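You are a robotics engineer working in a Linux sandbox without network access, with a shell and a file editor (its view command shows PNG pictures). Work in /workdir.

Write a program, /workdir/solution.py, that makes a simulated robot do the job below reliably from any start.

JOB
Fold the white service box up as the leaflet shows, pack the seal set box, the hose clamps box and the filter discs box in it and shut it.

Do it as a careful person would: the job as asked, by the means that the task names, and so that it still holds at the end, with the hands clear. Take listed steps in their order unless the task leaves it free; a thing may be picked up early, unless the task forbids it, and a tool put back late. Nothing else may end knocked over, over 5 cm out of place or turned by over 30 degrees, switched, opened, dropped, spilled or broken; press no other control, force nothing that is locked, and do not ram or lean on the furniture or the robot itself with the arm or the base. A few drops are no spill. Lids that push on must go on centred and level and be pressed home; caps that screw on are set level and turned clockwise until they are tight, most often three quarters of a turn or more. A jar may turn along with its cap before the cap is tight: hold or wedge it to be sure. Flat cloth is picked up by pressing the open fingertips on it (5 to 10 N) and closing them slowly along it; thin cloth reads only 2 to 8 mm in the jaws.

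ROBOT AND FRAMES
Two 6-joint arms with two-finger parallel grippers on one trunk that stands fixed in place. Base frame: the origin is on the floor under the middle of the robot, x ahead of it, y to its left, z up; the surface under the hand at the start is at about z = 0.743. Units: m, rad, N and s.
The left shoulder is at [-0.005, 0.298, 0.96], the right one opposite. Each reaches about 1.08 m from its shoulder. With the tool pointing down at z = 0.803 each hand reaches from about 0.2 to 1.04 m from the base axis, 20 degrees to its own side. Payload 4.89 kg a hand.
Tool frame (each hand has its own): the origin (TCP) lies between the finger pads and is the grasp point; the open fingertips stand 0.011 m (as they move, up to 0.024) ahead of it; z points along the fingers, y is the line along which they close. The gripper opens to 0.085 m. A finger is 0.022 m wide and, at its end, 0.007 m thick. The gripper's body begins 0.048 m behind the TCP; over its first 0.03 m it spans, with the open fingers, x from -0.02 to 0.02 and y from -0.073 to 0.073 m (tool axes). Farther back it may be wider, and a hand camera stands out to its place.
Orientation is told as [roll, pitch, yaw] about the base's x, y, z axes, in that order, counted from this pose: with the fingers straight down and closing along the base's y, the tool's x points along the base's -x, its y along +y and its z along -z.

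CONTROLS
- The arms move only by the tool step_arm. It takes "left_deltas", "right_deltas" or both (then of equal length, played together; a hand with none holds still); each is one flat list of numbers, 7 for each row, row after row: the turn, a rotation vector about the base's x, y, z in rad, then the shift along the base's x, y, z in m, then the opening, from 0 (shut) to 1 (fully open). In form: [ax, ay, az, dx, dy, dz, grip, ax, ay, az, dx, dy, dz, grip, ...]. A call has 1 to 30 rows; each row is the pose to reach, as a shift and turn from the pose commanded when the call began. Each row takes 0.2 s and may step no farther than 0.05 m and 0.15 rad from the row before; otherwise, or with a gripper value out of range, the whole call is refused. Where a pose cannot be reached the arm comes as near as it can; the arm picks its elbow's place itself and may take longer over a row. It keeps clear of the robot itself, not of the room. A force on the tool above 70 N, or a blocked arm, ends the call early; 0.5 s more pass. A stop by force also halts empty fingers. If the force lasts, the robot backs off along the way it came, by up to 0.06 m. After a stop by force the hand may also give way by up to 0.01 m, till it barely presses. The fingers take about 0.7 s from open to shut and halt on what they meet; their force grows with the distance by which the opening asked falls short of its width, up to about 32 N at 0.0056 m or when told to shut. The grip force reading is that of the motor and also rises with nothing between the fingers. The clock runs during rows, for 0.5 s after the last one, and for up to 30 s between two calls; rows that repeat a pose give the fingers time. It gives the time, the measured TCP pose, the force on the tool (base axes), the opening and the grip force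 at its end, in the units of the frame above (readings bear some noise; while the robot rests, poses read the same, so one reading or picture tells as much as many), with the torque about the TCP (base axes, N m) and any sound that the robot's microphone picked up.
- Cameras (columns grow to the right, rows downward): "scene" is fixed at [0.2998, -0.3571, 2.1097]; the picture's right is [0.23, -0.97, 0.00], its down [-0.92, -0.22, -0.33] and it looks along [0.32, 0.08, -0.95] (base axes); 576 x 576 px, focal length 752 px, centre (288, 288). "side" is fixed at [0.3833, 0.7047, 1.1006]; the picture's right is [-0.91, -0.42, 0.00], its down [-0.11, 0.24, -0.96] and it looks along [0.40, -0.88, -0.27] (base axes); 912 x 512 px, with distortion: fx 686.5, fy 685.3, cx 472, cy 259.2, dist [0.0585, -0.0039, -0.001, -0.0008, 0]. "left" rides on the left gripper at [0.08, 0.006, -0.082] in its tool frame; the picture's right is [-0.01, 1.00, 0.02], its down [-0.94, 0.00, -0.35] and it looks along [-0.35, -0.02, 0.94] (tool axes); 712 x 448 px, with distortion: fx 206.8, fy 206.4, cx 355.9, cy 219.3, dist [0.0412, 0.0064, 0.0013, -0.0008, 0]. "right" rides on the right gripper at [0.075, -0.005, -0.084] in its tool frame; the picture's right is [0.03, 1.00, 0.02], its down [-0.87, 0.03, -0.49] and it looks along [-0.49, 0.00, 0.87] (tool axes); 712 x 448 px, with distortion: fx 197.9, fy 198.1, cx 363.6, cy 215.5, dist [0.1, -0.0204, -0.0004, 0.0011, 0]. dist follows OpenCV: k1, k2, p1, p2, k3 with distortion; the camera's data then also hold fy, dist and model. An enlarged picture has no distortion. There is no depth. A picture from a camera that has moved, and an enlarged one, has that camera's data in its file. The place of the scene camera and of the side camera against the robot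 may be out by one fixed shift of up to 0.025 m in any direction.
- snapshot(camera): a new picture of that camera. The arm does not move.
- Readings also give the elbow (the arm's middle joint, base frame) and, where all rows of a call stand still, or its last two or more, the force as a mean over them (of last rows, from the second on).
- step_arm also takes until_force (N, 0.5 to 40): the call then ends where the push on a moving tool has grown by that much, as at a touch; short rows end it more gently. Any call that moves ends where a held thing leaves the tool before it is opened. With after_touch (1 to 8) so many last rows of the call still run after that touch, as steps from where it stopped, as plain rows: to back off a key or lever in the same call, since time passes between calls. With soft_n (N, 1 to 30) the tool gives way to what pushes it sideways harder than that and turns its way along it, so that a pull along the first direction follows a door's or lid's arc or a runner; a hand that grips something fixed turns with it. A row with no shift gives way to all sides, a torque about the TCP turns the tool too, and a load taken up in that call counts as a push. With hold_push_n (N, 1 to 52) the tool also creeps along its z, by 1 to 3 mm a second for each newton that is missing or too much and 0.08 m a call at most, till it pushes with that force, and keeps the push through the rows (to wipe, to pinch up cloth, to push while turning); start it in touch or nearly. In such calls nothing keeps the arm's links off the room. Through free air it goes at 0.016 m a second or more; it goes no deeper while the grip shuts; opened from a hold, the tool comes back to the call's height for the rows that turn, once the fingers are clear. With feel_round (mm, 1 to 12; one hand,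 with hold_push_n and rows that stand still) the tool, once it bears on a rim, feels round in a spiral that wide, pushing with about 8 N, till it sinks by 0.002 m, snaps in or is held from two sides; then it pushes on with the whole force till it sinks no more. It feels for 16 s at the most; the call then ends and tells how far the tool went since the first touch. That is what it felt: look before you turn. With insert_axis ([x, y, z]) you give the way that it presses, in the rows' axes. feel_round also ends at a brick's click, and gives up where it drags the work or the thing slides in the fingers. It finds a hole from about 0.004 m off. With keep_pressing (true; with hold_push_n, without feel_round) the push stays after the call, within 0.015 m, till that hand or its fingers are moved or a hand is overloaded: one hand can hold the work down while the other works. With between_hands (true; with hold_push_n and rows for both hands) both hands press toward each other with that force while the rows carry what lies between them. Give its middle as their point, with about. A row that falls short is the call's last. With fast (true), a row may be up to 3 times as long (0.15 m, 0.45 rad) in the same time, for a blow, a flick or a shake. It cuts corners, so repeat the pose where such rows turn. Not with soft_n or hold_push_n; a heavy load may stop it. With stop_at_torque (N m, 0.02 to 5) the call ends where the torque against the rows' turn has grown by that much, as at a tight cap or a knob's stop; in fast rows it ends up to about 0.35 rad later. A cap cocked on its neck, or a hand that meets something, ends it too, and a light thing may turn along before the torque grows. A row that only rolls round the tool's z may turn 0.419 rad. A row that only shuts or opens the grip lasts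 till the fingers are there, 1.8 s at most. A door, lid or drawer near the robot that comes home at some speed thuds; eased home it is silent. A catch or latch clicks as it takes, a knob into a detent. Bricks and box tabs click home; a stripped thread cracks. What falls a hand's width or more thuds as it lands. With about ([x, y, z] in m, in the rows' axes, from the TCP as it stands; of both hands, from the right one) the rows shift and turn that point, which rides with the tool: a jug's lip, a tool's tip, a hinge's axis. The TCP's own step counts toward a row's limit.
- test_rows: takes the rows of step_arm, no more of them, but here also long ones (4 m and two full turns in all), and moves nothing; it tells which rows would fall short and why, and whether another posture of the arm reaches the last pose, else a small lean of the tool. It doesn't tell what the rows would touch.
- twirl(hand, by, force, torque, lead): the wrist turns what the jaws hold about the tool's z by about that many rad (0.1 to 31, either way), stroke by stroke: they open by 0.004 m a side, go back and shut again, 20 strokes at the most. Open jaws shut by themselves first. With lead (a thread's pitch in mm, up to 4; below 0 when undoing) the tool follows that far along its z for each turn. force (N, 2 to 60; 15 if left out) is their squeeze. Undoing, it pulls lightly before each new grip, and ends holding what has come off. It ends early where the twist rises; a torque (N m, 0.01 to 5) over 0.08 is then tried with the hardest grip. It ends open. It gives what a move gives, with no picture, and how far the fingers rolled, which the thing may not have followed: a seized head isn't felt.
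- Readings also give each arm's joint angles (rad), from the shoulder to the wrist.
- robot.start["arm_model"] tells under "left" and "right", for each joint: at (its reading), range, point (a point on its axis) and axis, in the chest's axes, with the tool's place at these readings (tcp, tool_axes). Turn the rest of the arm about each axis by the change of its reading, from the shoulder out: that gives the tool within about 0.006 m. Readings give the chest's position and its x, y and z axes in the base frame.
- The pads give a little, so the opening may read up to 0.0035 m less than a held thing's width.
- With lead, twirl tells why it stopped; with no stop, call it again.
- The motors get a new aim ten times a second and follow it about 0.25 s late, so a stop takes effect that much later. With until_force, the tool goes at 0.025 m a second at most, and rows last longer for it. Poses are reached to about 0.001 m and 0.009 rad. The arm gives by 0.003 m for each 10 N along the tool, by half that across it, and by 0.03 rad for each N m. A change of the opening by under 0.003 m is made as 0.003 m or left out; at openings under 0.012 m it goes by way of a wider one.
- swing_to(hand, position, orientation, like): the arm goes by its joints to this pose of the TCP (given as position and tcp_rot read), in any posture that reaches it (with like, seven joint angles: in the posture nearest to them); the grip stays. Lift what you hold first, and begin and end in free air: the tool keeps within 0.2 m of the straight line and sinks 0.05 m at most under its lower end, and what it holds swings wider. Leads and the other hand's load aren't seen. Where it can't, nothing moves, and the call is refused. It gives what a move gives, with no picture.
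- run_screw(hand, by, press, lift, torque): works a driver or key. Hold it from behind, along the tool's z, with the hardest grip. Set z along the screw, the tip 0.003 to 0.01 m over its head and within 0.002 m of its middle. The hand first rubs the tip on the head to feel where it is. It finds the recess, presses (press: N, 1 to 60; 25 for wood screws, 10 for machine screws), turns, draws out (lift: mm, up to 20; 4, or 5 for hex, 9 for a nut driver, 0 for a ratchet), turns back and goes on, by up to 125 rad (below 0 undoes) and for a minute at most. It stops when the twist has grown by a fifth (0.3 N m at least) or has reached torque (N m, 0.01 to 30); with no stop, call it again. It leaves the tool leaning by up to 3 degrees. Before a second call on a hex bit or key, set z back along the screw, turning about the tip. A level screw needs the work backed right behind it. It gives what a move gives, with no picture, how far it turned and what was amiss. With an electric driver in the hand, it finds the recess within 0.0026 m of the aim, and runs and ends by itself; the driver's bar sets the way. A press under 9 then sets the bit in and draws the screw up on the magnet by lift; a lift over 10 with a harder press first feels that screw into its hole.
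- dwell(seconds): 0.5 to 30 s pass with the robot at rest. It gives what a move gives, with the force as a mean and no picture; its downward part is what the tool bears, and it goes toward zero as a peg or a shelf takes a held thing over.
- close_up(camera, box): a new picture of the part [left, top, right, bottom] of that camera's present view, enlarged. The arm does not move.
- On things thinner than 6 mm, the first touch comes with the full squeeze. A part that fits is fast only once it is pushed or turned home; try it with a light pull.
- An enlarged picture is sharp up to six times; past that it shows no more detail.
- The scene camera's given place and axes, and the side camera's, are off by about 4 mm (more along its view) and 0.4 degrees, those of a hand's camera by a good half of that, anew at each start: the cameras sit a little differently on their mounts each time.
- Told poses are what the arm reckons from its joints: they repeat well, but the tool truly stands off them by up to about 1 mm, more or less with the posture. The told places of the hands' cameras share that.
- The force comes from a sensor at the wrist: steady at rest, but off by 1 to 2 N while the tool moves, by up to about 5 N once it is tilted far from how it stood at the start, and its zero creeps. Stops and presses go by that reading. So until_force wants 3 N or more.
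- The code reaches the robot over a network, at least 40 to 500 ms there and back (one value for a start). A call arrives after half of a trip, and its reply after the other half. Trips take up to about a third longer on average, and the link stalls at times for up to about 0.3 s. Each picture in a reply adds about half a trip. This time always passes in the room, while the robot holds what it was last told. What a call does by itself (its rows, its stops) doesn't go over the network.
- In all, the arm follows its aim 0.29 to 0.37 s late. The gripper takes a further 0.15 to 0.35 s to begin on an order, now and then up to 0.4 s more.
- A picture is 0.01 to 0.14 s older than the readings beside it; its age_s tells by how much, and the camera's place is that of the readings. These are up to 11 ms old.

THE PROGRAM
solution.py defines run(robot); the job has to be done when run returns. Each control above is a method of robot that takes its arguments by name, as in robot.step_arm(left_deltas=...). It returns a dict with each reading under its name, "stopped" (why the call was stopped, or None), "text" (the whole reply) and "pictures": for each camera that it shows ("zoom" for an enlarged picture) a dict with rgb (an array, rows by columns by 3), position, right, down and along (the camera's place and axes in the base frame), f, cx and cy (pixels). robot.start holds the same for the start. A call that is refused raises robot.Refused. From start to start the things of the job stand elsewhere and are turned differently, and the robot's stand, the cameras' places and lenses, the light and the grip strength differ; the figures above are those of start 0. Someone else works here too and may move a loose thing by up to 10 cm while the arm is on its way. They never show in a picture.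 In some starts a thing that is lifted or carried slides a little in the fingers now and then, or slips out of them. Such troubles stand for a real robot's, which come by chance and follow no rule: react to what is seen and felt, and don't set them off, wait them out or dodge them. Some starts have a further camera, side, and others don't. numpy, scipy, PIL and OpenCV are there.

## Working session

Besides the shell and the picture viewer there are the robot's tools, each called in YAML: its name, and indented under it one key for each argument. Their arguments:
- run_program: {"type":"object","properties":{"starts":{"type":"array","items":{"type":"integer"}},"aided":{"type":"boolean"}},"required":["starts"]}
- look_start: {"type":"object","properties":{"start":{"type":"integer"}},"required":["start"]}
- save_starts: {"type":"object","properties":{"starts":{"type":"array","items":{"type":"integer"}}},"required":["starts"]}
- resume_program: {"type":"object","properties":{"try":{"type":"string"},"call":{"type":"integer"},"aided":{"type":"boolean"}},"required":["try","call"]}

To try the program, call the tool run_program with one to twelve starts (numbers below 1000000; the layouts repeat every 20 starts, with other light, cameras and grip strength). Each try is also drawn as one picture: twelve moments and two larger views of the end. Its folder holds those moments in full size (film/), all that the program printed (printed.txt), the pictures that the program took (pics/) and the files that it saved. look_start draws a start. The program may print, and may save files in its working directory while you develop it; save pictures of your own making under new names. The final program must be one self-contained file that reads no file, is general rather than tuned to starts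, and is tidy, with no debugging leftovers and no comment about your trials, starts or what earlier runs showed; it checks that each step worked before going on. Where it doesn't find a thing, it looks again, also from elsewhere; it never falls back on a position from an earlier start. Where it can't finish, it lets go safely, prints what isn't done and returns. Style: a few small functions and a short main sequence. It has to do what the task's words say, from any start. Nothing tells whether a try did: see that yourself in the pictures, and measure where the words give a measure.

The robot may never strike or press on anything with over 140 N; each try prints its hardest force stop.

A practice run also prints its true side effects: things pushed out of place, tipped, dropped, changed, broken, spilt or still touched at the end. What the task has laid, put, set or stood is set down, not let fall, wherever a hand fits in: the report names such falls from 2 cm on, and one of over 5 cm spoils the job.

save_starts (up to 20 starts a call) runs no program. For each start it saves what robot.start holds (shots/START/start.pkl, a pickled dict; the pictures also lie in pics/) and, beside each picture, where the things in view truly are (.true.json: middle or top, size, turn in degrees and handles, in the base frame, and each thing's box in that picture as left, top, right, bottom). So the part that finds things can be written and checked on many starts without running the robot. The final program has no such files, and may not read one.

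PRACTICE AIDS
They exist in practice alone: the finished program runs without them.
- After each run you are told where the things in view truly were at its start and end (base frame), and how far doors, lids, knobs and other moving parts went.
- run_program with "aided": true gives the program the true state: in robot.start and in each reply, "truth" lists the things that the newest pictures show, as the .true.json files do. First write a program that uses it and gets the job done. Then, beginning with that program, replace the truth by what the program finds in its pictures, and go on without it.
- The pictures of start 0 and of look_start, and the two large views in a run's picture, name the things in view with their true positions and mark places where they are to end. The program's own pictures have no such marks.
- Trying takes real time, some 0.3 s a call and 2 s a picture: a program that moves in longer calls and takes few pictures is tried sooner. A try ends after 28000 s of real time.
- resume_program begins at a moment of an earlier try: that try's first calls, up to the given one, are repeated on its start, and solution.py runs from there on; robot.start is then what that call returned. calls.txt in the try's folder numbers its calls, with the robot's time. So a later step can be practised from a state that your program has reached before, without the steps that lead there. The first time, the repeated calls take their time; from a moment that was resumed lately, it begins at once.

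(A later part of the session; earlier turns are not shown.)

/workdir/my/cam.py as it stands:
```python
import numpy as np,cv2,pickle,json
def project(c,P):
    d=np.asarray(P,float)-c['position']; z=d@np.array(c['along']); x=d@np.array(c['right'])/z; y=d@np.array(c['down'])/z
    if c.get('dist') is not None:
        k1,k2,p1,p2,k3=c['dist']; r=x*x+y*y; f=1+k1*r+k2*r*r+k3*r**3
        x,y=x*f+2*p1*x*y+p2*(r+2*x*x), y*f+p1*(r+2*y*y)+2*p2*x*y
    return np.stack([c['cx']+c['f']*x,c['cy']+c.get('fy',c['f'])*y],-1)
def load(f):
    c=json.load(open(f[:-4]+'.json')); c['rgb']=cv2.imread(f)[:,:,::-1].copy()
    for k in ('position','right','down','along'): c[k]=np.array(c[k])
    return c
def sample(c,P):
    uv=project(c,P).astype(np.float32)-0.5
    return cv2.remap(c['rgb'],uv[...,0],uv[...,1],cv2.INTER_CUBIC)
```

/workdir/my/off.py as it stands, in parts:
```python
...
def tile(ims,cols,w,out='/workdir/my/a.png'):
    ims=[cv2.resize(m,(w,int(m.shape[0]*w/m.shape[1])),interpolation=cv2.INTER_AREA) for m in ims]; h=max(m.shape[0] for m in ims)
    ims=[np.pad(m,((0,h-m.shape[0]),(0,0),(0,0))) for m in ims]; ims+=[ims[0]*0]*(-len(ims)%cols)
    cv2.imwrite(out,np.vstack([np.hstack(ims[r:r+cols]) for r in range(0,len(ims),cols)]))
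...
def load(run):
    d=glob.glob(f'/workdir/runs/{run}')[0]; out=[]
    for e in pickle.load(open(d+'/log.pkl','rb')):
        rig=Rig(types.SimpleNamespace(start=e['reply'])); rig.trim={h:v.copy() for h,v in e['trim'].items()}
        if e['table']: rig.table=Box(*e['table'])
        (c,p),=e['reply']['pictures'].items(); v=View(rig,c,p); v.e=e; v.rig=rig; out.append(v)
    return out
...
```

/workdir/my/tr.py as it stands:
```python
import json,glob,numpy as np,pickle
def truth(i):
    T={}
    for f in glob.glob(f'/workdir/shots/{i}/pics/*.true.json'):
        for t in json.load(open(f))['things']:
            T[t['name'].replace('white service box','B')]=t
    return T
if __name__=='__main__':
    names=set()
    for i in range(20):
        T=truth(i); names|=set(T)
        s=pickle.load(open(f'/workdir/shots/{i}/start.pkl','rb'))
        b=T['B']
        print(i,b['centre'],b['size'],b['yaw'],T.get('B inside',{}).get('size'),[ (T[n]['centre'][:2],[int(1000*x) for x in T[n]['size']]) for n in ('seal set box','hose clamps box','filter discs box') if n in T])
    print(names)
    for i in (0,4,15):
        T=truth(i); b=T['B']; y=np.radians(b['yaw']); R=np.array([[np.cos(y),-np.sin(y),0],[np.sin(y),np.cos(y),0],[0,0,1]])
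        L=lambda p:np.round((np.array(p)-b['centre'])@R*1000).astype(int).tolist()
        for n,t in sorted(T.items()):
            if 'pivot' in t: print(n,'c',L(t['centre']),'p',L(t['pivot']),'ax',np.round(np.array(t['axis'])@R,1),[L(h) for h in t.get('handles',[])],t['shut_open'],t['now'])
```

run_program:
  starts: [20,21,22,23,24,25,26,27,28,29]
  aided: true

```text
start 20: the program ran to its end; ended at 83 s after 32 calls; force stops 0; side effects: none; picture: runs/049_start20/film.png
truly, at the start (base frame, m): white service box middle [0.679, -0.151, 0.745], turned -32.0 degrees; seal set box middle [0.77, -0.555, 0.752], turned -166.0 degrees; white service box inside top [0.68, -0.149, 0.746], turned -32.0 degrees; hose clamps box middle [0.725, -0.455, 0.753], turned 131.0 degrees; filter discs box middle [0.6, -0.465, 0.752], turned 48.0 degrees; white service box left side middle [0.573, -0.086, 0.745], turned to -0.0 degrees (shut 90.0, open 0.0); white service box left back ear middle [0.627, 0.002, 0.745], turned to 0.0 degrees (shut 90.0, open 0.0); white service box left front ear middle [0.519, -0.173, 0.745], turned to -0.0 degrees (shut 90.0, open 0.0); white service box left lid wing middle [0.698, 0.092, 0.745], turned to 0.0 degrees (shut 90.0, open 0.0); white service box back wall middle [0.736, -0.058, 0.745], turned to -0.0 degrees (shut 90.0, open 0.0); white service box front wall middle [0.621, -0.244, 0.745], turned to -0.0 degrees (shut 90.0, open 0.0); white service box lid middle [0.791, 0.031, 0.745], turned to -0.0 degrees (shut 90.0, open 0.0); white service box wall top middle [0.602, -0.274, 0.745], turned to -0.0 degrees (shut 90.0, open 0.0); white service box inner wall middle [0.584, -0.304, 0.745],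 turned to -0.0 degrees (shut 90.0, open 0.0); white service box right side middle [0.784, -0.216, 0.745], turned to -0.0 degrees (shut 90.0, open 0.0); white service box right back ear middle [0.838, -0.129, 0.745], turned to 0.0 degrees (shut 90.0, open 0.0)
truly, at the end (base frame, m): white service box middle [0.706, 0.048, 0.745], turned -16.0 degrees; seal set box middle [0.77, -0.555, 0.752], turned -166.0 degrees; white service box inside top [0.707, 0.049, 0.747], turned -16.0 degrees; hose clamps box middle [0.725, -0.455, 0.753], turned 131.0 degrees; filter discs box middle [0.6, -0.465, 0.752], turned 48.0 degrees; white service box lid flap middle [0.793, 0.348, 0.745], turned to 0.0 degrees (shut 90.0, open 0.0); white service box lid middle [0.766, 0.252, 0.745], turned to -0.0 degrees (shut 90.0, open 0.0); white service box left lid wing middle [0.66, 0.287, 0.745], turned to -0.0 degrees (shut 90.0, open 0.0); white service box right lid wing middle [0.874, 0.225, 0.745], turned to 0.0 degrees (shut 90.0, open 0.0); white service box back wall middle [0.737, 0.153, 0.745], turned to 0.0 degrees (shut 90.0, open 0.0); white service box left back ear middle [0.616, 0.181, 0.745], turned to 0.0 degrees (shut 90.0, open 0.0); leaflet middle [0.992, -0.416, 0.876], turned 102.0 degrees; white service box right back ear middle [0.854, 0.112, 0.745], turned to 0.0 degrees (shut 90.0, open 0.0); white service box inner wall middle [0.656, -0.126, 0.745], turned to 0.0 degrees (shut 90.0, open 0.0)
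truly, parts that move: white service box left side turns from 90 (shut) to 0 (open) degrees: -0 at the start, -0 to -0 on the way, 0 at the end; white service box left back ear turns from 90 (shut) to 0 (open) degrees: 0 at the start, 0 to 0 on the way, 0 at the end; white service box left front ear turns from 90 (shut) to 0 (open) degrees: -0 at the start, -0 to -0 on the way, 0 at the end; white service box left lid wing turns from 90 (shut) to 0 (open) degrees: 0 at the start, 0 to 0 on the way, -0 at the end; white service box back wall turns from 90 (shut) to 0 (open) degrees: -0 at the start, -0 to -0 on the way, 0 at the end; white service box front wall turns from 90 (shut) to 0 (open) degrees: -0 at the start, -0 to -0 on the way, -0 at the end; white service box lid turns from 90 (shut) to 0 (open) degrees: -0 at the start, -0 to -0 on the way, -0 at the end; white service box wall top turns from 90 (shut) to 0 (open) degrees: -0 at the start, -0 to 0.1 on the way, 0.1 at the end

start 21: the program ran to its end; ended at 87 s after 29 calls; force stops 0; side effects: none; picture: runs/049_start21/film.png
truly, at the start (base frame, m): white service box middle [0.452, -0.093, 0.741], turned -25.0 degrees; seal set box middle [0.629, -0.43, 0.748], turned -105.0 degrees; white service box inside top [0.453, -0.091, 0.742], turned -25.0 degrees; hose clamps box middle [0.481, -0.509, 0.748], turned -125.0 degrees; filter discs box middle [0.546, -0.636, 0.749], turned 88.0 degrees; white service box back wall middle [0.498, 0.006, 0.741], turned to -0.0 degrees (shut 90.0, open 0.0); white service box right side middle [0.564, -0.145, 0.741], turned to -0.0 degrees (shut 90.0, open 0.0); white service box front wall middle [0.405, -0.191, 0.741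], turned to -0.0 degrees (shut 90.0, open 0.0); white service box left side middle [0.34, -0.04, 0.741], turned to -0.0 degrees (shut 90.0, open 0.0); white service box right back ear middle [0.608, -0.053, 0.741], turned to 0.0 degrees (shut 90.0, open 0.0); white service box wall top middle [0.39, -0.224, 0.741], turned to -0.0 degrees (shut 90.0, open 0.0); white service box right front ear middle [0.52, -0.238, 0.741], turned to -0.0 degrees (shut 90.0, open 0.0); white service box left back ear middle [0.384, 0.053, 0.741], turned to 0.0 degrees (shut 90.0, open 0.0); white service box left front ear middle [0.296, -0.132, 0.741], turned to -0.0 degrees (shut 90.0, open 0.0); white service box inner wall middle [0.375, -0.256, 0.741], turned to -0.0 degrees (shut 90.0, open 0.0); white service box lid middle [0.543, 0.1, 0.741], turned to -0.0 degrees (shut 90.0, open 0.0)
truly, at the end (base frame, m): white service box middle [0.454, -0.085, 0.741], turned -5.0 degrees; seal set box middle [0.629, -0.43, 0.748], turned -105.0 degrees; white service box inside top [0.454, -0.083, 0.742], turned -5.0 degrees; hose clamps box middle [0.481, -0.509, 0.748], turned -125.0 degrees; filter discs box middle [0.546, -0.636, 0.749], turned 88.0 degrees; white service box lid flap middle [0.484, 0.226, 0.741], turned to 0.0 degrees (shut 90.0, open 0.0); white service box lid middle [0.474, 0.127, 0.741], turned to 0.0 degrees (shut 90.0, open 0.0); white service box left lid wing middle [0.364, 0.141, 0.741], turned to 0.0 degrees (shut 90.0, open 0.0); white service box right lid wing middle [0.586, 0.12, 0.741], turned to 0.0 degrees (shut 90.0, open 0.0); white service box inner wall middle [0.437, -0.265, 0.741], turned to -0.0 degrees (shut 90.0, open 0.0); white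 service box back wall middle [0.465, 0.024, 0.741], turned to -0.0 degrees (shut 90.0, open 0.0); white service box wall top middle [0.441, -0.23, 0.741], turned to 0.0 degrees (shut 90.0, open 0.0); white service box left back ear middle [0.341, 0.029, 0.741], turned to -0.0 degrees (shut 90.0, open 0.0); white service box right back ear middle [0.587, 0.005, 0.741], turned to 0.0 degrees (shut 90.0, open 0.0); leaflet middle [0.818, 0.126, 0.872], turned -88.0 degrees; white service box front wall middle [0.444, -0.194, 0.741], turned to 0.0 degrees (shut 90.0, open 0.0)
truly, parts that move: white service box back wall turns from 90 (shut) to 0 (open) degrees: -0 at the start, -0 to -0 on the way, -0 at the end; white service box right side turns from 90 (shut) to 0 (open) degrees: -0 at the start, -0 to -0 on the way, 0 at the end; white service box front wall turns from 90 (shut) to 0 (open) degrees: -0 at the start, -0 to -0 on the way, 0 at the end; white service box left side turns from 90 (shut) to 0 (open) degrees: -0 at the start, -0 to -0 on the way, 0 at the end; white service box right back ear turns from 90 (shut) to 0 (open) degrees: 0 at the start, 0 to 0 on the way, 0 at the end; white service box wall top turns from 90 (shut) to 0 (open) degrees: -0 at the start, -0 to -0 on the way, 0 at the end; white service box right front ear turns from 90 (shut) to 0 (open) degrees: -0 at the start, -0 to -0 on the way, -0 at the end; white service box left back ear turns from 90 (shut) to 0 (open) degrees: 0 at the start, 0 to 0 on the way, -0 at the end

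start 22: the program ran to its end; ended at 77 s after 30 calls; force stops 0; side effects: none; picture: runs/049_start22/film.png
truly, at the start (base frame, m): white service box middle [0.732, -0.122, 0.732], turned -3.0 degrees; seal set box middle [0.639, -0.434, 0.74], turned -177.0 degrees; white service box inside top [0.732, -0.121, 0.734], turned -3.0 degrees; hose clamps box middle [0.809, -0.402, 0.739], turned 60.0 degrees; filter discs box middle [0.549, -0.335, 0.739], turned -91.0 degrees; white service box left lid wing middle [0.631, 0.1, 0.732], turned to 0.0 degrees (shut 90.0, open 0.0); white service box left back ear middle [0.613, -0.014, 0.732], turned to 0.0 degrees (shut 90.0, open 0.0); white service box lid middle [0.742, 0.091, 0.732], turned to -0.0 degrees (shut 90.0, open 0.0); white service box back wall middle [0.737, -0.013, 0.732], turned to -0.0 degrees (shut 90.0, open 0.0); white service box lid flap middle [0.747, 0.19, 0.732], turned to -0.0 degrees (shut 90.0, open 0.0); white service box left side middle [0.608, -0.116, 0.732], turned to -0.0 degrees (shut 90.0, open 0.0); white service box right lid wing middle [0.854, 0.089, 0.732], turned to 0.0 degrees (shut 90.0, open 0.0); white service box right back ear middle [0.861, -0.026, 0.732], turned to 0.0 degrees (shut 90.0, open 0.0); white service box left front ear middle [0.603, -0.219, 0.732], turned to -0.0 degrees (shut 90.0, open 0.0); white service box right side middle [0.856, -0.128, 0.732], turned to -0.0 degrees (shut 90.0, open 0.0); white service box front wall middle [0.727, -0.231, 0.732], turned to -0.0 degrees (shut 90.0, open 0.0)
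truly, at the end (base frame, m): white service box middle [0.62, 0.034, 0.732], turned -3.0 degrees; seal set box middle [0.639, -0.434, 0.74], turned -177.0 degrees; white service box inside top [0.62, 0.036, 0.734], turned -3.0 degrees; hose clamps box middle [0.809, -0.402, 0.739], turned 60.0 degrees; filter discs box middle [0.549, -0.335, 0.739], turned -91.0 degrees; white service box lid flap middle [0.634, 0.347, 0.732], turned to 0.0 degrees (shut 90.0, open 0.0); white service box lid middle [0.63, 0.248, 0.732], turned to 0.0 degrees (shut 90.0, open 0.0); white service box right lid wing middle [0.741, 0.246, 0.732], turned to 0.0 degrees (shut 90.0, open 0.0); white service box left lid wing middle [0.518, 0.256, 0.732], turned to 0.0 degrees (shut 90.0, open 0.0); white service box back wall middle [0.625, 0.144, 0.732], turned to -0.0 degrees (shut 90.0, open 0.0); white service box inner wall middle [0.612, -0.146, 0.732], turned to 0.0 degrees (shut 90.0, open 0.0); white service box right back ear middle [0.749, 0.132, 0.732], turned to 0.0 degrees (shut 90.0, open 0.0); white service box left back ear middle [0.501, 0.143, 0.732], turned to 0.0 degrees (shut 90.0, open 0.0); white service box wall top middle [0.614, -0.111, 0.732], turned to 0.0 degrees (shut 90.0, open 0.0); white service box front wall middle [0.615, -0.075, 0.732], turned to 0.0 degrees (shut 90.0, open 0.0); leaflet middle [1.012, -0.313, 0.863], turned 80.0 degrees
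truly, parts that move: white service box left lid wing turns from 90 (shut) to 0 (open) degrees: 0 at the start, 0 to 0 on the way, 0 at the end; white service box left back ear turns from 90 (shut) to 0 (open) degrees: 0 at the start, 0 to 0 on the way, 0 at the end; white service box lid turns from 90 (shut) to 0 (open) degrees: -0 at the start, -0 to -0 on the way, 0 at the end; white service box back wall turns from 90 (shut) to 0 (open) degrees: -0 at the start, -0 to -0 on the way, -0 at the end; white service box lid flap turns from 90 (shut) to 0 (open) degrees: -0 at the start, -0 to -0 on the way, 0 at the end; white service box left side turns from 90 (shut) to 0 (open) degrees: -0 at the start, -0 to -0 on the way, -0 at the end; white service box right lid wing turns from 90 (shut) to 0 (open) degrees: 0 at the start, 0 to 0 on the way, 0 at the end; white service box right back ear turns from 90 (shut) to 0 (open) degrees: 0 at the start, 0 to 0 on the way, 0 at the end

start 23: the program ran to its end; ended at 124 s after 45 calls; force stops 0; side effects: none; picture: runs/049_start23/film.png
truly, at the start (base frame, m): white service box middle [0.646, 0.102, 0.734], turned 6.0 degrees; seal set box middle [0.606, -0.337, 0.741], turned 49.0 degrees; white service box inside top [0.645, 0.104, 0.735], turned 6.0 degrees; hose clamps box middle [0.832, -0.131, 0.741], turned -121.0 degrees; filter discs box middle [0.743, -0.172, 0.741], turned 56.0 degrees; white service box back wall middle [0.634, 0.211, 0.734], turned to -0.0 degrees (shut 90.0, open 0.0); white service box lid middle [0.623, 0.314, 0.734], turned to -0.0 degrees (shut 90.0, open 0.0); white service box right lid wing middle [0.734, 0.329, 0.734], turned to 0.0 degrees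 (shut 90.0, open 0.0); white service box right back ear middle [0.758, 0.217, 0.734], turned to 0.0 degrees (shut 90.0, open 0.0); white service box left lid wing middle [0.512, 0.306, 0.734], turned to 0.0 degrees (shut 90.0, open 0.0); white service box lid flap middle [0.613, 0.413, 0.734], turned to -0.0 degrees (shut 90.0, open 0.0); white service box left back ear middle [0.512, 0.191, 0.734], turned to 0.0 degrees (shut 90.0, open 0.0); white service box right side middle [0.769, 0.115, 0.734], turned to -0.0 degrees (shut 90.0, open 0.0); white service box left side middle [0.522, 0.089, 0.734], turned to -0.0 degrees (shut 90.0, open 0.0); white service box front wall middle [0.657, -0.007, 0.734], turned to -0.0 degrees (shut 90.0, open 0.0); white service box right front ear middle [0.78, 0.013, 0.734], turned to -0.0 degrees (shut 90.0, open 0.0)
truly, at the end (base frame, m): white service box middle [0.653, 0.098, 0.734], turned 1.0 degrees; seal set box middle [0.606, -0.337, 0.741], turned 49.0 degrees; white service box inside top [0.653, 0.1, 0.735], turned 1.0 degrees; hose clamps box middle [0.832, -0.131, 0.741], turned -121.0 degrees; filter discs box middle [0.743, -0.172, 0.741], turned 56.0 degrees; white service box lid flap middle [0.647, 0.411, 0.734], turned to 0.0 degrees (shut 90.0, open 0.0); white service box lid middle [0.649, 0.311, 0.734], turned to 0.0 degrees (shut 90.0, open 0.0); white service box right lid wing middle [0.76, 0.317, 0.734], turned to 0.0 degrees (shut 90.0, open 0.0); white service box left lid wing middle [0.537, 0.313, 0.734], turned to 0.0 degrees (shut 90.0, open 0.0); white service box inner wall middle [0.657, -0.082, 0.734], turned to -0.0 degrees (shut 90.0, open 0.0); white service box back wall middle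 [0.651, 0.207, 0.734], turned to -0.0 degrees (shut 90.0, open 0.0); white service box wall top middle [0.656, -0.047, 0.734], turned to -0.0 degrees (shut 90.0, open 0.0); white service box right front ear middle [0.779, -0.002, 0.734], turned to 0.0 degrees (shut 90.0, open 0.0); white service box right back ear middle [0.775, 0.203, 0.734], turned to -0.0 degrees (shut 90.0, open 0.0); white service box front wall middle [0.655, -0.011, 0.734], turned to 0.0 degrees (shut 90.0, open 0.0); white service box left back ear middle [0.527, 0.199, 0.734], turned to 0.0 degrees (shut 90.0, open 0.0)
truly, parts that move: white service box back wall turns from 90 (shut) to 0 (open) degrees: -0 at the start, -0 to -0 on the way, -0 at the end; white service box lid turns from 90 (shut) to 0 (open) degrees: -0 at the start, -0 to -0 on the way, 0 at the end; white service box right lid wing turns from 90 (shut) to 0 (open) degrees: 0 at the start, 0 to 0 on the way, 0 at the end; white service box right back ear turns from 90 (shut) to 0 (open) degrees: 0 at the start, 0 to 0 on the way, -0 at the end; white service box left lid wing turns from 90 (shut) to 0 (open) degrees: 0 at the start, 0 to 0 on the way, 0 at the end; white service box lid flap turns from 90 (shut) to 0 (open) degrees: -0 at the start, -0 to -0 on the way, 0 at the end; white service box left back ear turns from 90 (shut) to 0 (open) degrees: 0 at the start, 0 to 0 on the way, 0 at the end; white service box right side turns from 90 (shut) to 0 (open) degrees: -0 at the start, -0 to -0 on the way, 0 at the end

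start 24: the program ran to its end; ended at 91 s after 31 calls; force stops 0; side effects: none; picture: runs/049_start24/film.png
truly, at the start (base frame, m): white service box middle [0.518, 0.146, 0.75], turned 33.0 degrees; seal set box middle [0.624, -0.171, 0.757], turned -28.0 degrees; white service box inside top [0.517, 0.147, 0.751], turned 33.0 degrees; hose clamps box middle [0.773, -0.23, 0.758], turned 124.0 degrees; filter discs box middle [0.624, -0.262, 0.757], turned -9.0 degrees; white service box front wall middle [0.578, 0.054, 0.75], turned to -0.0 degrees (shut 90.0, open 0.0); white service box right side middle [0.622, 0.213, 0.75], turned to -0.0 degrees (shut 90.0, open 0.0); white service box back wall middle [0.459, 0.237, 0.75], turned to -0.0 degrees (shut 90.0, open 0.0); white service box wall top middle [0.597, 0.024, 0.75], turned to -0.0 degrees (shut 90.0, open 0.0); white service box right front ear middle [0.678, 0.127, 0.75], turned to -0.0 degrees (shut 90.0, open 0.0); white service box left side middle [0.414, 0.078, 0.75], turned to -0.0 degrees (shut 90.0, open 0.0); white service box right back ear middle [0.566, 0.299, 0.75], turned to 0.0 degrees (shut 90.0, open 0.0); white service box inner wall middle [0.617, -0.006, 0.75], turned to -0.0 degrees (shut 90.0, open 0.0); white service box left front ear middle [0.47, -0.008, 0.75], turned to -0.0 degrees (shut 90.0, open 0.0); white service box left back ear middle [0.358, 0.164, 0.75], turned to 0.0 degrees (shut 90.0, open 0.0); white service box lid middle [0.402, 0.324, 0.75], turned to -0.0 degrees (shut 90.0, open 0.0)
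truly, at the end (base frame, m): white service box middle [0.544, 0.146, 0.75], turned 25.0 degrees; seal set box middle [0.624, -0.171, 0.757], turned -28.0 degrees; white service box inside top [0.543, 0.148, 0.751], turned 25.0 degrees; hose clamps box middle [0.773, -0.23, 0.758], turned 124.0 degrees; filter discs box middle [0.624, -0.262, 0.757], turned -9.0 degrees; white service box lid flap middle [0.41, 0.429, 0.75], turned to 0.0 degrees (shut 90.0, open 0.0); white service box right lid wing middle [0.551, 0.39, 0.75], turned to 0.0 degrees (shut 90.0, open 0.0); white service box lid middle [0.452, 0.339, 0.75], turned to -0.0 degrees (shut 90.0, open 0.0); white service box inner wall middle [0.621, -0.017, 0.75], turned to 0.0 degrees (shut 90.0, open 0.0); white service box right back ear middle [0.612, 0.292, 0.75], turned to 0.0 degrees (shut 90.0, open 0.0); leaflet middle [0.812, 0.465, 0.881], turned -72.0 degrees; white service box left lid wing middle [0.35, 0.294, 0.75], turned to -0.0 degrees (shut 90.0, open 0.0); white service box back wall middle [0.497, 0.245, 0.75], turned to 0.0 degrees (shut 90.0, open 0.0); white service box wall top middle [0.606, 0.015, 0.75], turned to 0.0 degrees (shut 90.0, open 0.0); white service box front wall middle [0.59, 0.047, 0.75], turned to 0.0 degrees (shut 90.0, open 0.0); white service box left front ear middle [0.475, 0.0, 0.75], turned to -0.0 degrees (shut 90.0, open 0.0)
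truly, parts that move: white service box front wall turns from 90 (shut) to 0 (open) degrees: -0 at the start, -0 to -0 on the way, 0 at the end; white service box right side turns from 90 (shut) to 0 (open) degrees: -0 at the start, -0 to -0 on the way, -0 at the end; white service box back wall turns from 90 (shut) to 0 (open) degrees: -0 at the start, -0 to -0 on the way, 0 at the end; white service box wall top turns from 90 (shut) to 0 (open) degrees: -0 at the start, -0 to -0 on the way, 0 at the end; white service box right front ear turns from 90 (shut) to 0 (open) degrees: -0 at the start, -0 to -0 on the way, 0 at the end; white service box left side turns from 90 (shut) to 0 (open) degrees: -0 at the start, -0 to -0 on the way, 0 at the end; white service box right back ear turns from 90 (shut) to 0 (open) degrees: 0 at the start, 0 to 0 on the way, 0 at the end; white service box inner wall turns from 90 (shut) to 0 (open) degrees: -0 at the start, -0 to -0 on the way, 0 at the end

start 25: the program ran to its end; ended at 80 s after 29 calls; force stops 0; side effects: none; picture: runs/049_start25/film.png
truly, at the start (base frame, m): white service box middle [0.629, 0.098, 0.744], turned -21.0 degrees; seal set box middle [0.573, -0.334, 0.751], turned -20.0 degrees; white service box inside top [0.63, 0.1, 0.746], turned -21.0 degrees; hose clamps box middle [0.643, -0.253, 0.752], turned 22.0 degrees; filter discs box middle [0.511, -0.172, 0.752], turned -162.0 degrees; white service box left side middle [0.513, 0.142, 0.744], turned to -0.0 degrees (shut 90.0, open 0.0); white service box left back ear middle [0.55, 0.238, 0.744], turned to 0.0 degrees (shut 90.0, open 0.0); white service box left front ear middle [0.477, 0.046, 0.744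], turned to -0.0 degrees (shut 90.0, open 0.0); white service box back wall middle [0.668, 0.2, 0.744], turned to -0.0 degrees (shut 90.0, open 0.0); white service box front wall middle [0.59, -0.004, 0.744], turned to -0.0 degrees (shut 90.0, open 0.0); white service box wall top middle [0.577, -0.037, 0.744], turned to -0.0 degrees (shut 90.0, open 0.0); white service box left lid wing middle [0.602, 0.341, 0.744], turned to 0.0 degrees (shut 90.0, open 0.0); white service box inner wall middle [0.565, -0.07, 0.744], turned to -0.0 degrees (shut 90.0, open 0.0); white service box lid middle [0.705, 0.298, 0.744], turned to -0.0 degrees (shut 90.0, open 0.0); white service box right side middle [0.745, 0.054, 0.744], turned to -0.0 degrees (shut 90.0, open 0.0); white service box right back ear middle [0.781, 0.15, 0.744], turned to 0.0 degrees (shut 90.0, open 0.0)
truly, at the end (base frame, m): white service box middle [0.554, 0.162, 0.744], turned 1.0 degrees; seal set box middle [0.573, -0.334, 0.751], turned -20.0 degrees; white service box inside top [0.554, 0.163, 0.746], turned 1.0 degrees; hose clamps box middle [0.643, -0.253, 0.752], turned 22.0 degrees; filter discs box middle [0.511, -0.172, 0.752], turned -162.0 degrees; white service box lid flap middle [0.548, 0.474, 0.744], turned to 0.0 degrees (shut 90.0, open 0.0); white service box lid middle [0.55, 0.375, 0.744], turned to 0.0 degrees (shut 90.0, open 0.0); white service box left lid wing middle [0.438, 0.376, 0.744], turned to 0.0 degrees (shut 90.0, open 0.0); white service box right lid wing middle [0.661, 0.381, 0.744], turned to 0.0 degrees (shut 90.0, open 0.0); white service box back wall middle [0.552, 0.271, 0.744], turned to -0.0 degrees (shut 90.0, open 0.0); white service box inner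 wall middle [0.558, -0.019, 0.744], turned to 0.0 degrees (shut 90.0, open 0.0); white service box left back ear middle [0.428, 0.262, 0.744], turned to -0.0 degrees (shut 90.0, open 0.0); white service box right back ear middle [0.676, 0.267, 0.744], turned to 0.0 degrees (shut 90.0, open 0.0); white service box wall top middle [0.558, 0.017, 0.744], turned to 0.0 degrees (shut 90.0, open 0.0); white service box right front ear middle [0.681, 0.062, 0.744], turned to 0.1 degrees (shut 90.0, open 0.0); white service box front wall middle [0.557, 0.052, 0.744], turned to -0.0 degrees (shut 90.0, open 0.0)
truly, parts that move: white service box left side turns from 90 (shut) to 0 (open) degrees: -0 at the start, -0 to -0 on the way, 0 at the end; white service box left back ear turns from 90 (shut) to 0 (open) degrees: 0 at the start, 0 to 0 on the way, -0 at the end; white service box left front ear turns from 90 (shut) to 0 (open) degrees: -0 at the start, -0 to -0 on the way, 0 at the end; white service box back wall turns from 90 (shut) to 0 (open) degrees: -0 at the start, -0 to -0 on the way, -0 at the end; white service box front wall turns from 90 (shut) to 0 (open) degrees: -0 at the start, -0 to -0 on the way, -0 at the end; white service box wall top turns from 90 (shut) to 0 (open) degrees: -0 at the start, -0 to -0 on the way, 0 at the end; white service box left lid wing turns from 90 (shut) to 0 (open) degrees: 0 at the start, 0 to 0 on the way, 0 at the end; white service box inner wall turns from 90 (shut) to 0 (open) degrees: -0 at the start, -0 to -0 on the way, 0 at the end

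start 26: the program ran to its end; ended at 76 s after 31 calls; force stops 0; side effects: none; picture: runs/049_start26/film.png
truly, at the start (base frame, m): white service box middle [0.66, -0.043, 0.734], turned 7.0 degrees; seal set box middle [0.753, -0.327, 0.741], turned 141.0 degrees; white service box inside top [0.66, -0.042, 0.735], turned 7.0 degrees; hose clamps box middle [0.726, -0.457, 0.741], turned -166.0 degrees; filter discs box middle [0.648, -0.353, 0.742], turned -34.0 degrees; white service box back wall middle [0.646, 0.065, 0.734], turned to -0.0 degrees (shut 90.0, open 0.0); white service box lid middle [0.633, 0.168, 0.734], turned to 0.0 degrees (shut 90.0, open 0.0); white service box left back ear middle [0.524, 0.043, 0.734], turned to 0.0 degrees (shut 90.0, open 0.0); white service box left lid wing middle [0.522, 0.158, 0.734], turned to 0.0 degrees (shut 90.0, open 0.0); white service box right back ear middle [0.77, 0.074, 0.734], turned to 0.0 degrees (shut 90.0, open 0.0); white service box right lid wing middle [0.743, 0.186, 0.734], turned to 0.0 degrees (shut 90.0, open 0.0); white service box lid flap middle [0.62, 0.267, 0.734], turned to -0.0 degrees (shut 90.0, open 0.0); white service box left side middle [0.537, -0.059, 0.734], turned to 0.0 degrees (shut 90.0, open 0.0); white service box right side middle [0.783, -0.028, 0.734], turned to -0.0 degrees (shut 90.0, open 0.0); white service box inner wall middle [0.683, -0.222, 0.734], turned to -0.0 degrees (shut 90.0, open 0.0); white service box left front ear middle [0.55, -0.161, 0.734], turned to -0.0 degrees (shut 90.0, open 0.0)
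truly, at the end (base frame, m): white service box middle [0.614, 0.028, 0.734], turned -4.0 degrees; seal set box middle [0.753, -0.327, 0.741], turned 141.0 degrees; white service box inside top [0.614, 0.029, 0.735], turned -4.0 degrees; hose clamps box middle [0.726, -0.457, 0.741], turned -166.0 degrees; filter discs box middle [0.648, -0.353, 0.742], turned -34.0 degrees; white service box lid flap middle [0.634, 0.339, 0.734], turned to 0.0 degrees (shut 90.0, open 0.0); white service box lid middle [0.628, 0.24, 0.734], turned to 0.0 degrees (shut 90.0, open 0.0); white service box right lid wing middle [0.739, 0.237, 0.734], turned to 0.0 degrees (shut 90.0, open 0.0); white service box left lid wing middle [0.517, 0.251, 0.734], turned to 0.0 degrees (shut 90.0, open 0.0); white service box back wall middle [0.621, 0.137, 0.734], turned to -0.0 degrees (shut 90.0, open 0.0); white service box inner wall middle [0.602, -0.153, 0.734], turned to 0.0 degrees (shut 90.0, open 0.0); white service box right back ear middle [0.744, 0.122, 0.734], turned to 0.0 degrees (shut 90.0, open 0.0); white service box left back ear middle [0.497, 0.138, 0.734], turned to 0.0 degrees (shut 90.0, open 0.0); white service box wall top middle [0.605, -0.117, 0.734], turned to 0.0 degrees (shut 90.0, open 0.0); white service box front wall middle [0.607, -0.082, 0.734], turned to 0.0 degrees (shut 90.0, open 0.0); white service box right front ear middle [0.731, -0.083, 0.734], turned to 0.0 degrees (shut 90.0, open 0.0)
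truly, parts that move: white service box back wall turns from 90 (shut) to 0 (open) degrees: -0 at the start, -0 to -0 on the way, -0 at the end; white service box lid turns from 90 (shut) to 0 (open) degrees: 0 at the start, 0 to 0 on the way, 0 at the end; white service box left back ear turns from 90 (shut) to 0 (open) degrees: 0 at the start, 0 to 0 on the way, 0 at the end; white service box left lid wing turns from 90 (shut) to 0 (open) degrees: 0 at the start, 0 to 0 on the way, 0 at the end; white service box right back ear turns from 90 (shut) to 0 (open) degrees: 0 at the start, 0 to 0 on the way, 0 at the end; white service box right lid wing turns from 90 (shut) to 0 (open) degrees: 0 at the start, 0 to 0 on the way, 0 at the end; white service box lid flap turns from 90 (shut) to 0 (open) degrees: -0 at the start, -0 to -0 on the way, 0 at the end; white service box left side turns from 90 (shut) to 0 (open) degrees: 0 at the start, 0 to 0 on the way, 0 at the end

start 27: the program ran to its end; ended at 85 s after 29 calls; force stops 0; side effects: none; picture: runs/049_start27/film.png
truly, at the start (base frame, m): white service box middle [0.696, -0.045, 0.741], turned 52.0 degrees; seal set box middle [0.823, -0.39, 0.749], turned -166.0 degrees; white service box inside top [0.694, -0.044, 0.743], turned 52.0 degrees; hose clamps box middle [0.966, -0.161, 0.749], turned 172.0 degrees; filter discs box middle [0.743, -0.282, 0.749], turned -25.0 degrees; white service box back wall middle [0.61, 0.023, 0.741], turned to -0.0 degrees (shut 90.0, open 0.0); white service box right back ear middle [0.692, 0.116, 0.741], turned to 0.0 degrees (shut 90.0, open 0.0); white service box lid middle [0.528, 0.087, 0.741], turned to -0.0 degrees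 (shut 90.0, open 0.0); white service box right lid wing middle [0.595, 0.177, 0.741], turned to 0.0 degrees (shut 90.0, open 0.0); white service box right side middle [0.773, 0.052, 0.741], turned to -0.0 degrees (shut 90.0, open 0.0); white service box left back ear middle [0.538, -0.079, 0.741], turned to 0.0 degrees (shut 90.0, open 0.0); white service box left lid wing middle [0.457, 0.002, 0.741], turned to 0.0 degrees (shut 90.0, open 0.0); white service box lid flap middle [0.451, 0.149, 0.741], turned to -0.0 degrees (shut 90.0, open 0.0); white service box left side middle [0.619, -0.143, 0.741], turned to -0.0 degrees (shut 90.0, open 0.0); white service box front wall middle [0.781, -0.113, 0.741], turned to -0.0 degrees (shut 90.0, open 0.0); white service box right front ear middle [0.853, -0.012, 0.741], turned to -0.0 degrees (shut 90.0, open 0.0)
truly, at the end (base frame, m): white service box middle [0.683, -0.049, 0.742], turned 46.0 degrees; seal set box middle [0.823, -0.39, 0.749], turned -166.0 degrees; white service box inside top [0.681, -0.048, 0.743], turned 46.0 degrees; hose clamps box middle [0.966, -0.161, 0.749], turned 172.0 degrees; filter discs box middle [0.743, -0.282, 0.749], turned -25.0 degrees; white service box lid flap middle [0.459, 0.169, 0.742], turned to -0.0 degrees (shut 90.0, open 0.0); white service box lid middle [0.53, 0.1, 0.741], turned to 0.0 degrees (shut 90.0, open 0.0); white service box right lid wing middle [0.605, 0.182, 0.742], turned to 0.0 degrees (shut 90.0, open 0.0); white service box inner wall middle [0.812, -0.175, 0.742], turned to 0.0 degrees (shut 90.0, open 0.0); white service box left lid wing middle [0.45, 0.023, 0.742], turned to 0.0 degrees (shut 90.0, open 0.0); white service box wall top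 middle [0.786, -0.15, 0.742], turned to 0.0 degrees (shut 90.0, open 0.0); white service box front wall middle [0.761, -0.125, 0.742], turned to 0.0 degrees (shut 90.0, open 0.0); white service box left front ear middle [0.669, -0.21, 0.742], turned to 0.0 degrees (shut 90.0, open 0.0); white service box right front ear middle [0.843, -0.032, 0.742], turned to 0.0 degrees (shut 90.0, open 0.0); white service box back wall middle [0.604, 0.027, 0.742], turned to -0.0 degrees (shut 90.0, open 0.0); white service box right back ear middle [0.696, 0.111, 0.742], turned to -0.0 degrees (shut 90.0, open 0.0)
truly, parts that move: white service box back wall turns from 90 (shut) to 0 (open) degrees: -0 at the start, -0 to -0 on the way, -0 at the end; white service box right back ear turns from 90 (shut) to 0 (open) degrees: 0 at the start, 0 to 0 on the way, -0 at the end; white service box lid turns from 90 (shut) to 0 (open) degrees: -0 at the start, -0 to -0 on the way, 0 at the end; white service box right lid wing turns from 90 (shut) to 0 (open) degrees: 0 at the start, 0 to 0 on the way, 0 at the end; white service box right side turns from 90 (shut) to 0 (open) degrees: -0 at the start, -0 to -0 on the way, 0 at the end; white service box left back ear turns from 90 (shut) to 0 (open) degrees: 0 at the start, 0 to 0.1 on the way, 0.1 at the end; white service box left lid wing turns from 90 (shut) to 0 (open) degrees: 0 at the start, 0 to 0 on the way, 0 at the end; white service box lid flap turns from 90 (shut) to 0 (open) degrees: -0 at the start, -0 to -0 on the way, -0 at the end

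start 28: the program ran to its end; ended at 78 s after 30 calls; force stops 0; side effects: none; picture: runs/049_start28/film.png
truly, at the start (base frame, m): white service box middle [0.539, 0.133, 0.749], turned -5.0 degrees; seal set box middle [0.786, -0.253, 0.756], turned -58.0 degrees; white service box inside top [0.539, 0.135, 0.75], turned -5.0 degrees; hose clamps box middle [0.549, -0.241, 0.756], turned -34.0 degrees; filter discs box middle [0.758, -0.083, 0.756], turned 95.0 degrees; white service box back wall middle [0.549, 0.242, 0.749], turned to -0.0 degrees (shut 90.0, open 0.0); white service box left side middle [0.415, 0.145, 0.749], turned to -0.0 degrees (shut 90.0, open 0.0); white service box right side middle [0.663, 0.122, 0.749], turned to -0.0 degrees (shut 90.0, open 0.0); white service box front wall middle [0.529, 0.025, 0.749], turned to -0.0 degrees (shut 90.0, open 0.0); white service box left back ear middle [0.425, 0.247, 0.749], turned to 0.0 degrees (shut 90.0, open 0.0); white service box right back ear middle [0.672, 0.224, 0.749], turned to 0.0 degrees (shut 90.0, open 0.0); white service box inner wall middle [0.523, -0.046, 0.749], turned to -0.0 degrees (shut 90.0, open 0.0); white service box wall top middle [0.526, -0.011, 0.749], turned to -0.0 degrees (shut 90.0, open 0.0); white service box left front ear middle [0.406, 0.042, 0.749], turned to -0.0 degrees (shut 90.0, open 0.0); white service box right front ear middle [0.653, 0.02, 0.749], turned to -0.0 degrees (shut 90.0, open 0.0); white service box lid middle [0.558, 0.346, 0.749], turned to -0.0 degrees (shut 90.0, open 0.0)
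truly, at the end (base frame, m): white service box middle [0.571, 0.139, 0.749], turned 10.0 degrees; seal set box middle [0.786, -0.253, 0.756], turned -58.0 degrees; white service box inside top [0.57, 0.14, 0.75], turned 10.0 degrees; hose clamps box middle [0.549, -0.241, 0.756], turned -34.0 degrees; filter discs box middle [0.758, -0.083, 0.756], turned 95.0 degrees; white service box lid flap middle [0.516, 0.446, 0.749], turned to 0.0 degrees (shut 90.0, open 0.0); white service box lid middle [0.534, 0.349, 0.749], turned to 0.0 degrees (shut 90.0, open 0.0); white service box left lid wing middle [0.423, 0.333, 0.749], turned to 0.0 degrees (shut 90.0, open 0.0); white service box right lid wing middle [0.643, 0.371, 0.749], turned to 0.0 degrees (shut 90.0, open 0.0); white service box inner wall middle [0.602, -0.039, 0.749], turned to 0.0 degrees (shut 90.0, open 0.0); white service box wall top middle [0.596, -0.004, 0.749], turned to 0.0 degrees (shut 90.0, open 0.0); leaflet middle [0.838, 0.509, 0.88], turned -65.0 degrees; white service box back wall middle [0.552, 0.246, 0.749], turned to -0.0 degrees (shut 90.0, open 0.0); white service box front wall middle [0.59, 0.031, 0.749], turned to 0.0 degrees (shut 90.0, open 0.0); white service box right front ear middle [0.711, 0.059, 0.749], turned to -0.0 degrees (shut 90.0, open 0.0); white service box left back ear middle [0.431, 0.218, 0.749], turned to -0.0 degrees (shut 90.0, open 0.0)
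truly, parts that move: white service box back wall turns from 90 (shut) to 0 (open) degrees: -0 at the start, -0 to -0 on the way, -0 at the end; white service box left side turns from 90 (shut) to 0 (open) degrees: -0 at the start, -0 to -0 on the way, 0 at the end; white service box right side turns from 90 (shut) to 0 (open) degrees: -0 at the start, -0 to -0 on the way, -0 at the end; white service box front wall turns from 90 (shut) to 0 (open) degrees: -0 at the start, -0 to -0 on the way, 0 at the end; white service box left back ear turns from 90 (shut) to 0 (open) degrees: 0 at the start, 0 to 0 on the way, -0 at the end; white service box right back ear turns from 90 (shut) to 0 (open) degrees: 0 at the start, 0 to 0.2 on the way, 0.2 at the end; white service box inner wall turns from 90 (shut) to 0 (open) degrees: -0 at the start, -0 to -0 on the way, 0 at the end; white service box wall top turns from 90 (shut) to 0 (open) degrees: -0 at the start, -0 to -0 on the way, 0 at the end

start 29: the program ran to its end; ended at 77 s after 29 calls; force stops 0; side effects: none; picture: runs/049_start29/film.png
truly, at the start (base frame, m): white service box middle [0.594, -0.075, 0.737], turned 18.0 degrees; seal set box middle [0.674, -0.408, 0.743], turned 143.0 degrees; white service box inside top [0.594, -0.073, 0.738], turned 18.0 degrees; hose clamps box middle [0.573, -0.41, 0.745], turned 176.0 degrees; filter discs box middle [0.475, -0.319, 0.744], turned 139.0 degrees; white service box back wall middle [0.561, 0.029, 0.737], turned to -0.0 degrees (shut 90.0, open 0.0); white service box left back ear middle [0.445, -0.015, 0.737], turned to 0.0 degrees (shut 90.0, open 0.0); white service box left side middle [0.476, -0.113, 0.737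], turned to 0.0 degrees (shut 90.0, open 0.0); white service box right back ear middle [0.681, 0.061, 0.737], turned to 0.0 degrees (shut 90.0, open 0.0); white service box right side middle [0.712, -0.037, 0.737], turned to -0.0 degrees (shut 90.0, open 0.0); white service box lid middle [0.529, 0.128, 0.737], turned to -0.0 degrees (shut 90.0, open 0.0); white service box front wall middle [0.628, -0.179, 0.737], turned to -0.0 degrees (shut 90.0, open 0.0); white service box left lid wing middle [0.421, 0.097, 0.737], turned to 0.0 degrees (shut 90.0, open 0.0); white service box left front ear middle [0.508, -0.211, 0.737], turned to -0.0 degrees (shut 90.0, open 0.0); white service box right lid wing middle [0.634, 0.166, 0.737], turned to 0.0 degrees (shut 90.0, open 0.0); white service box wall top middle [0.639, -0.213, 0.737], turned to -0.0 degrees (shut 90.0, open 0.0)
truly, at the end (base frame, m): white service box middle [0.571, 0.053, 0.737], turned -13.0 degrees; seal set box middle [0.674, -0.408, 0.743], turned 143.0 degrees; white service box inside top [0.571, 0.055, 0.738], turned -13.0 degrees; hose clamps box middle [0.573, -0.41, 0.745], turned 176.0 degrees; filter discs box middle [0.475, -0.319, 0.744], turned 139.0 degrees; white service box lid flap middle [0.644, 0.357, 0.737], turned to 0.0 degrees (shut 90.0, open 0.0); white service box lid middle [0.62, 0.261, 0.737], turned to -0.0 degrees (shut 90.0, open 0.0); white service box left lid wing middle [0.513, 0.29, 0.737], turned to 0.0 degrees (shut 90.0, open 0.0); white service box right lid wing middle [0.73, 0.238, 0.737], turned to 0.0 degrees (shut 90.0, open 0.0); white service box back wall middle [0.596, 0.16, 0.737], turned to 0.0 degrees (shut 90.0, open 0.0); white service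 box left back ear middle [0.474, 0.182, 0.737], turned to 0.1 degrees (shut 90.0, open 0.0); white service box inner wall middle [0.529, -0.122, 0.737], turned to 0.0 degrees (shut 90.0, open 0.0); white service box right back ear middle [0.715, 0.124, 0.737], turned to 0.3 degrees (shut 90.0, open 0.0); white service box wall top middle [0.537, -0.088, 0.737], turned to 0.0 degrees (shut 90.0, open 0.0); leaflet middle [0.915, -0.376, 0.868], turned 80.0 degrees; white service box right front ear middle [0.668, -0.075, 0.737], turned to 0.0 degrees (shut 90.0, open 0.0)
truly, parts that move: white service box back wall turns from 90 (shut) to 0 (open) degrees: -0 at the start, -0 to 0.1 on the way, 0 at the end; white service box left back ear turns from 90 (shut) to 0 (open) degrees: 0 at the start, 0 to 0.1 on the way, 0.1 at the end; white service box left side turns from 90 (shut) to 0 (open) degrees: 0 at the start, 0 to 0 on the way, 0 at the end; white service box right back ear turns from 90 (shut) to 0 (open) degrees: 0 at the start, 0 to 0.3 on the way, 0.3 at the end; white service box right side turns from 90 (shut) to 0 (open) degrees: -0 at the start, -0 to -0 on the way, -0 at the end; white service box lid turns from 90 (shut) to 0 (open) degrees: -0 at the start, -0 to -0 on the way, -0 at the end; white service box front wall turns from 90 (shut) to 0 (open) degrees: -0 at the start, -0 to -0 on the way, -0 at the end; white service box left lid wing turns from 90 (shut) to 0 (open) degrees: 0 at the start, 0 to 0 on the way, 0 at the end
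```

```bash
cd /workdir; for s in 20 21 22 23 24 25 26 27 28 29; do echo == $s; grep -v '^ *$' runs/049_start$s/printed.txt | grep -v 'slid' | sed -e 's/np.float64//g; s/array//g' -e "s/ {'left.*//" -e 's/ t=.*//' -E -e 's/([0-9]\.[0-9]{2})[0-9]+/\1/g' | tr '\n' '|' | tr -s ' ' | cut -c1-520; echo; done
```

```text
== 20
blank [0.77, 0.77, 0.77]|agreed 0.88 [ 679.2 -149.8 747.1] -31.76|table 0.44 -13.5 -154 613 other 0.09|goal [ 120. -390. 0.] [698.2 74.9 747.1] 6.76|level [(742.61), (743.01)]|[30] flat moved [ 14.3 -24.6 0.7] -2.7; fit 0.12 err [-11.7 20.3 -0.7] 3.9|[([ 337., -986., 5.]), ([ 270., -899., 6.]), ([ 151., -938., 5.])]|

== 21
blank [0.79, 0.79, 0.79]|agreed 0.93 [452.1 -91.7 740.7] -25.40|table 0.52 -5.0 -178 508 other 0.11|goal [ 180. -500. 0.] [454.8 -83.9 740.7] 19.91|level [(738.81), (739.01)]|[27] flat moved [-0.5 -1.4 0.6] -0.4; fit 1.00 err [ 1.2 1. -0.6] -0.0|[([ 384., -830., 7.]), ([ 243., -921., 7.]), ([ 319., -1042., 8.])]|

== 22
blank [0.52, 0.52, 0.51]|agreed 0.87 [ 732.9 -122. 732.5] -2.82|table 0.37 -5.5 -256 616 other 0.11|goal [ 120. -460. 0.] [612.5 46.3 732.5] 89.99|level [(730.11), (730.91)]|[28] flat moved [ 9. -11. -0.] 2.9; fit 0.91 err [0.6 0.8 0. ] -0.1|[([ 192., -936., 8.]), ([ 359., -887., 7.]), ([ 93., -846., 7.])]|

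== 23
blank [0.7, 0.7, 0.7]|agreed 0.88 [645.8 101.9 730.6] 6.05|table 0.14 1.0 -112 526 other 0.04|blank [0.91, 0.91]|agreed 0.87 [645.9 101.8 730.6] 6.06|table 0.15 1.0 -112 526 other 0.05|goal [ 120. -530. 0.] [653.9 97.9 730.6] 19.68|level [(732.01), (732.11)]|[43] flat moved [-0.9 0.4 0.4] 0.1; fit 0.89 err [-0. 0.6 -0.4] -0.1|[([ 64., -964., 10.]), ([ 294., -762., 10.]), ([ 204., -801., 10.])]|

== 24
blank [0.81, 0.81, 0.8]|agreed 0.88 [518.7 145.7 751.3] 32.95|table 0.31 12.5 -124 544 other 0.07|goal [ 180. -570. 0.] [579. 132.5 751.3] -10.0|level [(748.21), (747.91)]|[29] flat moved [-31.7 21. 0.4] 12.8; fit 0.14 err [ 20.7 -28.5 -0.4] -12.7|[([ 158., -876., 6.]), ([ 291., -966., 7.]), ([ 139., -965., 6.])]|

== 25
blank [0.55, 0.55, 0.55]|agreed 0.89 [629.6 98.3 744.3] -20.74|table 0.39 1.5 -193 553 other 0.10|goal [ 120. -490. 0.] [554.9 159.4 744.3] 51.10|level [(742.21), (743.31)]|[27] flat moved [-0.4 2.3 -0.3] -0.3; fit 0.98 err [0.3 0.3 0.3] 0.0|[([ 125., -984., 7.]), ([ 197., -905., 8.]), ([ 67., -820., 8.])]|

== 26
blank [0.76, 0.76, 0.76]|agreed 0.85 [660. -44.1 735.1] 7.40|table 0.29 -4.0 -172 562 other 0.11|goal [ 120. -490. 0.] [613.2 31.3 735.1] 60.17|level [(732.71), (731.81)]|[29] flat moved [ 1. -3.7 0.2] 0.3; fit 0.94 err [-0.1 -0.7 -0.2] 0.0|[([ 284., -838., 6.]), ([ 267., -969., 6.]), ([ 182., -871., 7.])]|

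== 27
blank [0.74, 0.74, 0.73]|agreed 0.83 [697. -45.4 741.9] 51.58|table 0.42 37.0 -178 613 other 0.08|goal [ 120. -600. 0.] [642.8 -69.9 741.9] 11.88|level [(740.51), (741.21)]|[27] flat moved [44.3 -7.4 -0.4] 8.7; fit 0.19 err [-45.9 8.9 0.4] -9.2|[([ 71., -964., 7.]), ([ 323., -867., 7.]), ([ 72., -830., 7.])]|

== 28
blank [0.66, 0.66, 0.66]|agreed 0.89 [538.2 133.8 749.9] -5.29|table 0.35 11.0 -145 559 other 0.10|goal [ 180. -560. 0.] [572.7 139.5 749.9] 0.0|level [(747.41), (746.81)]|[28] flat moved [-2.4 -0.6 0.4] -1.1; fit 0.98 err [-0.5 0.3 -0.4] -0.0|[([ 314., -986., 6.]), ([ 84., -929., 6.]), ([ 319., -814., 6.])]|

== 29
blank [0.61, 0.61, 0.6]|agreed 0.89 [594.3 -75.2 735.3] 17.96|table 0.21 -13.0 -172 580 other 0.07|goal [ 120. -460. 0.] [570.7 53.4 735.3] 80.0|level [(735.31), (734.71)]|[27] flat moved [0.4 0.1 0.5] -0.4; fit 0.99 err [-0.4 -1.2 -0.5] -0.0|[([ 324., -886., 8.]), ([ 227., -911., 10.]), ([ 111., -844., 9.])]|
```

```bash
cd /workdir; for s in 20 21 22 23 24 25 26 27 28 29; do grep -h 'slid' runs/049_start$s/printed.txt; done; ls runs/049_start24/film runs/049_start24/pics; python3 - <<'E'
import sys; sys.path.insert(0,'/workdir/my')
from off import *
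ims=[]
for s in (20,21,23,24,27,29):
    v=load(f'049_start{s}')[-1]; ims.append(v.picture['rgb'][:,:,::-1])
tile(ims,2,712)
E
```

```text
[26] slid t=69 FL [ 0.3 -0.4 -0.3] FR [ 0.8 -1.9  5.5] B=([0.706, 0.047, 0.745], -16.0, 0)
[23] slid t=72 FL [-1.2  0.4 -0.7] FR [ 1.3 -1.7  4. ] B=([0.454, -0.085, 0.741], -5.0, 0)
[24] slid t=64 FL [ 1.5 -1.1  3.3] FR [ 1.  -1.9  6. ] B=([0.62, 0.034, 0.732], -3.0, 0)
[39] slid t=111 FL [-1.3  0.1  2.6] FR [-0.1  0.8  3.1] B=([0.653, 0.098, 0.734], 1.0, 0)
[25] slid t=75 FL [-1.8  3.3  7.5] FR [-2.2  1.4  4.9] B=([0.543, 0.146, 0.75], 25.0, 0)
[23] slid t=66 FL [ 0.1 -0.5  3.2] FR [ 0.6 -0.4 -0.2] B=([0.555, 0.161, 0.744], 1.0, 0)
[25] slid t=64 FL [ 0.  -0.6 -0.5] FR [0.5 0.3 3.1] B=([0.615, 0.028, 0.734], -4.0, 0)
[23] slid t=71 FL [ 3.4 -1.5  5.1] FR [ 2.5 -0.6  3.1] B=([0.683, -0.049, 0.742], 46.0, 0)
[24] slid t=66 FL [-1.4 -1.1  3.5] FR [-3.  -1.2  5.2] B=([0.57, 0.139, 0.749], 10.0, 0)
[23] slid t=64 FL [ 1.3  0.1 -0.3] FR [-1.9 -1.2 -0.7] B=([0.571, 0.054, 0.737], -13.0, 0)
runs/049_start24/film:
00_0s.png
01_7s.png
02_17s.png
03_25s.png
04_31s.png
05_36s.png
06_47s.png
07_54s.png
08_63s.png
09_75s.png
10_90s.png
11_91s.png

runs/049_start24/pics:
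000_left.json
000_left.png
000_right.json
000_right.png
000_scene.json
000_scene.png
000_side.json
000_side.png
003_left.json
003_left.png
006_left.json
006_left.png
009_left.json
009_left.png
012_left.json
012_left.png
015_left.json
015_left.png
018_right.json
018_right.png
021_right.json
021_right.png
024_right.json
024_right.png
041_right.json
041_right.png
044_right.json
044_right.png
```

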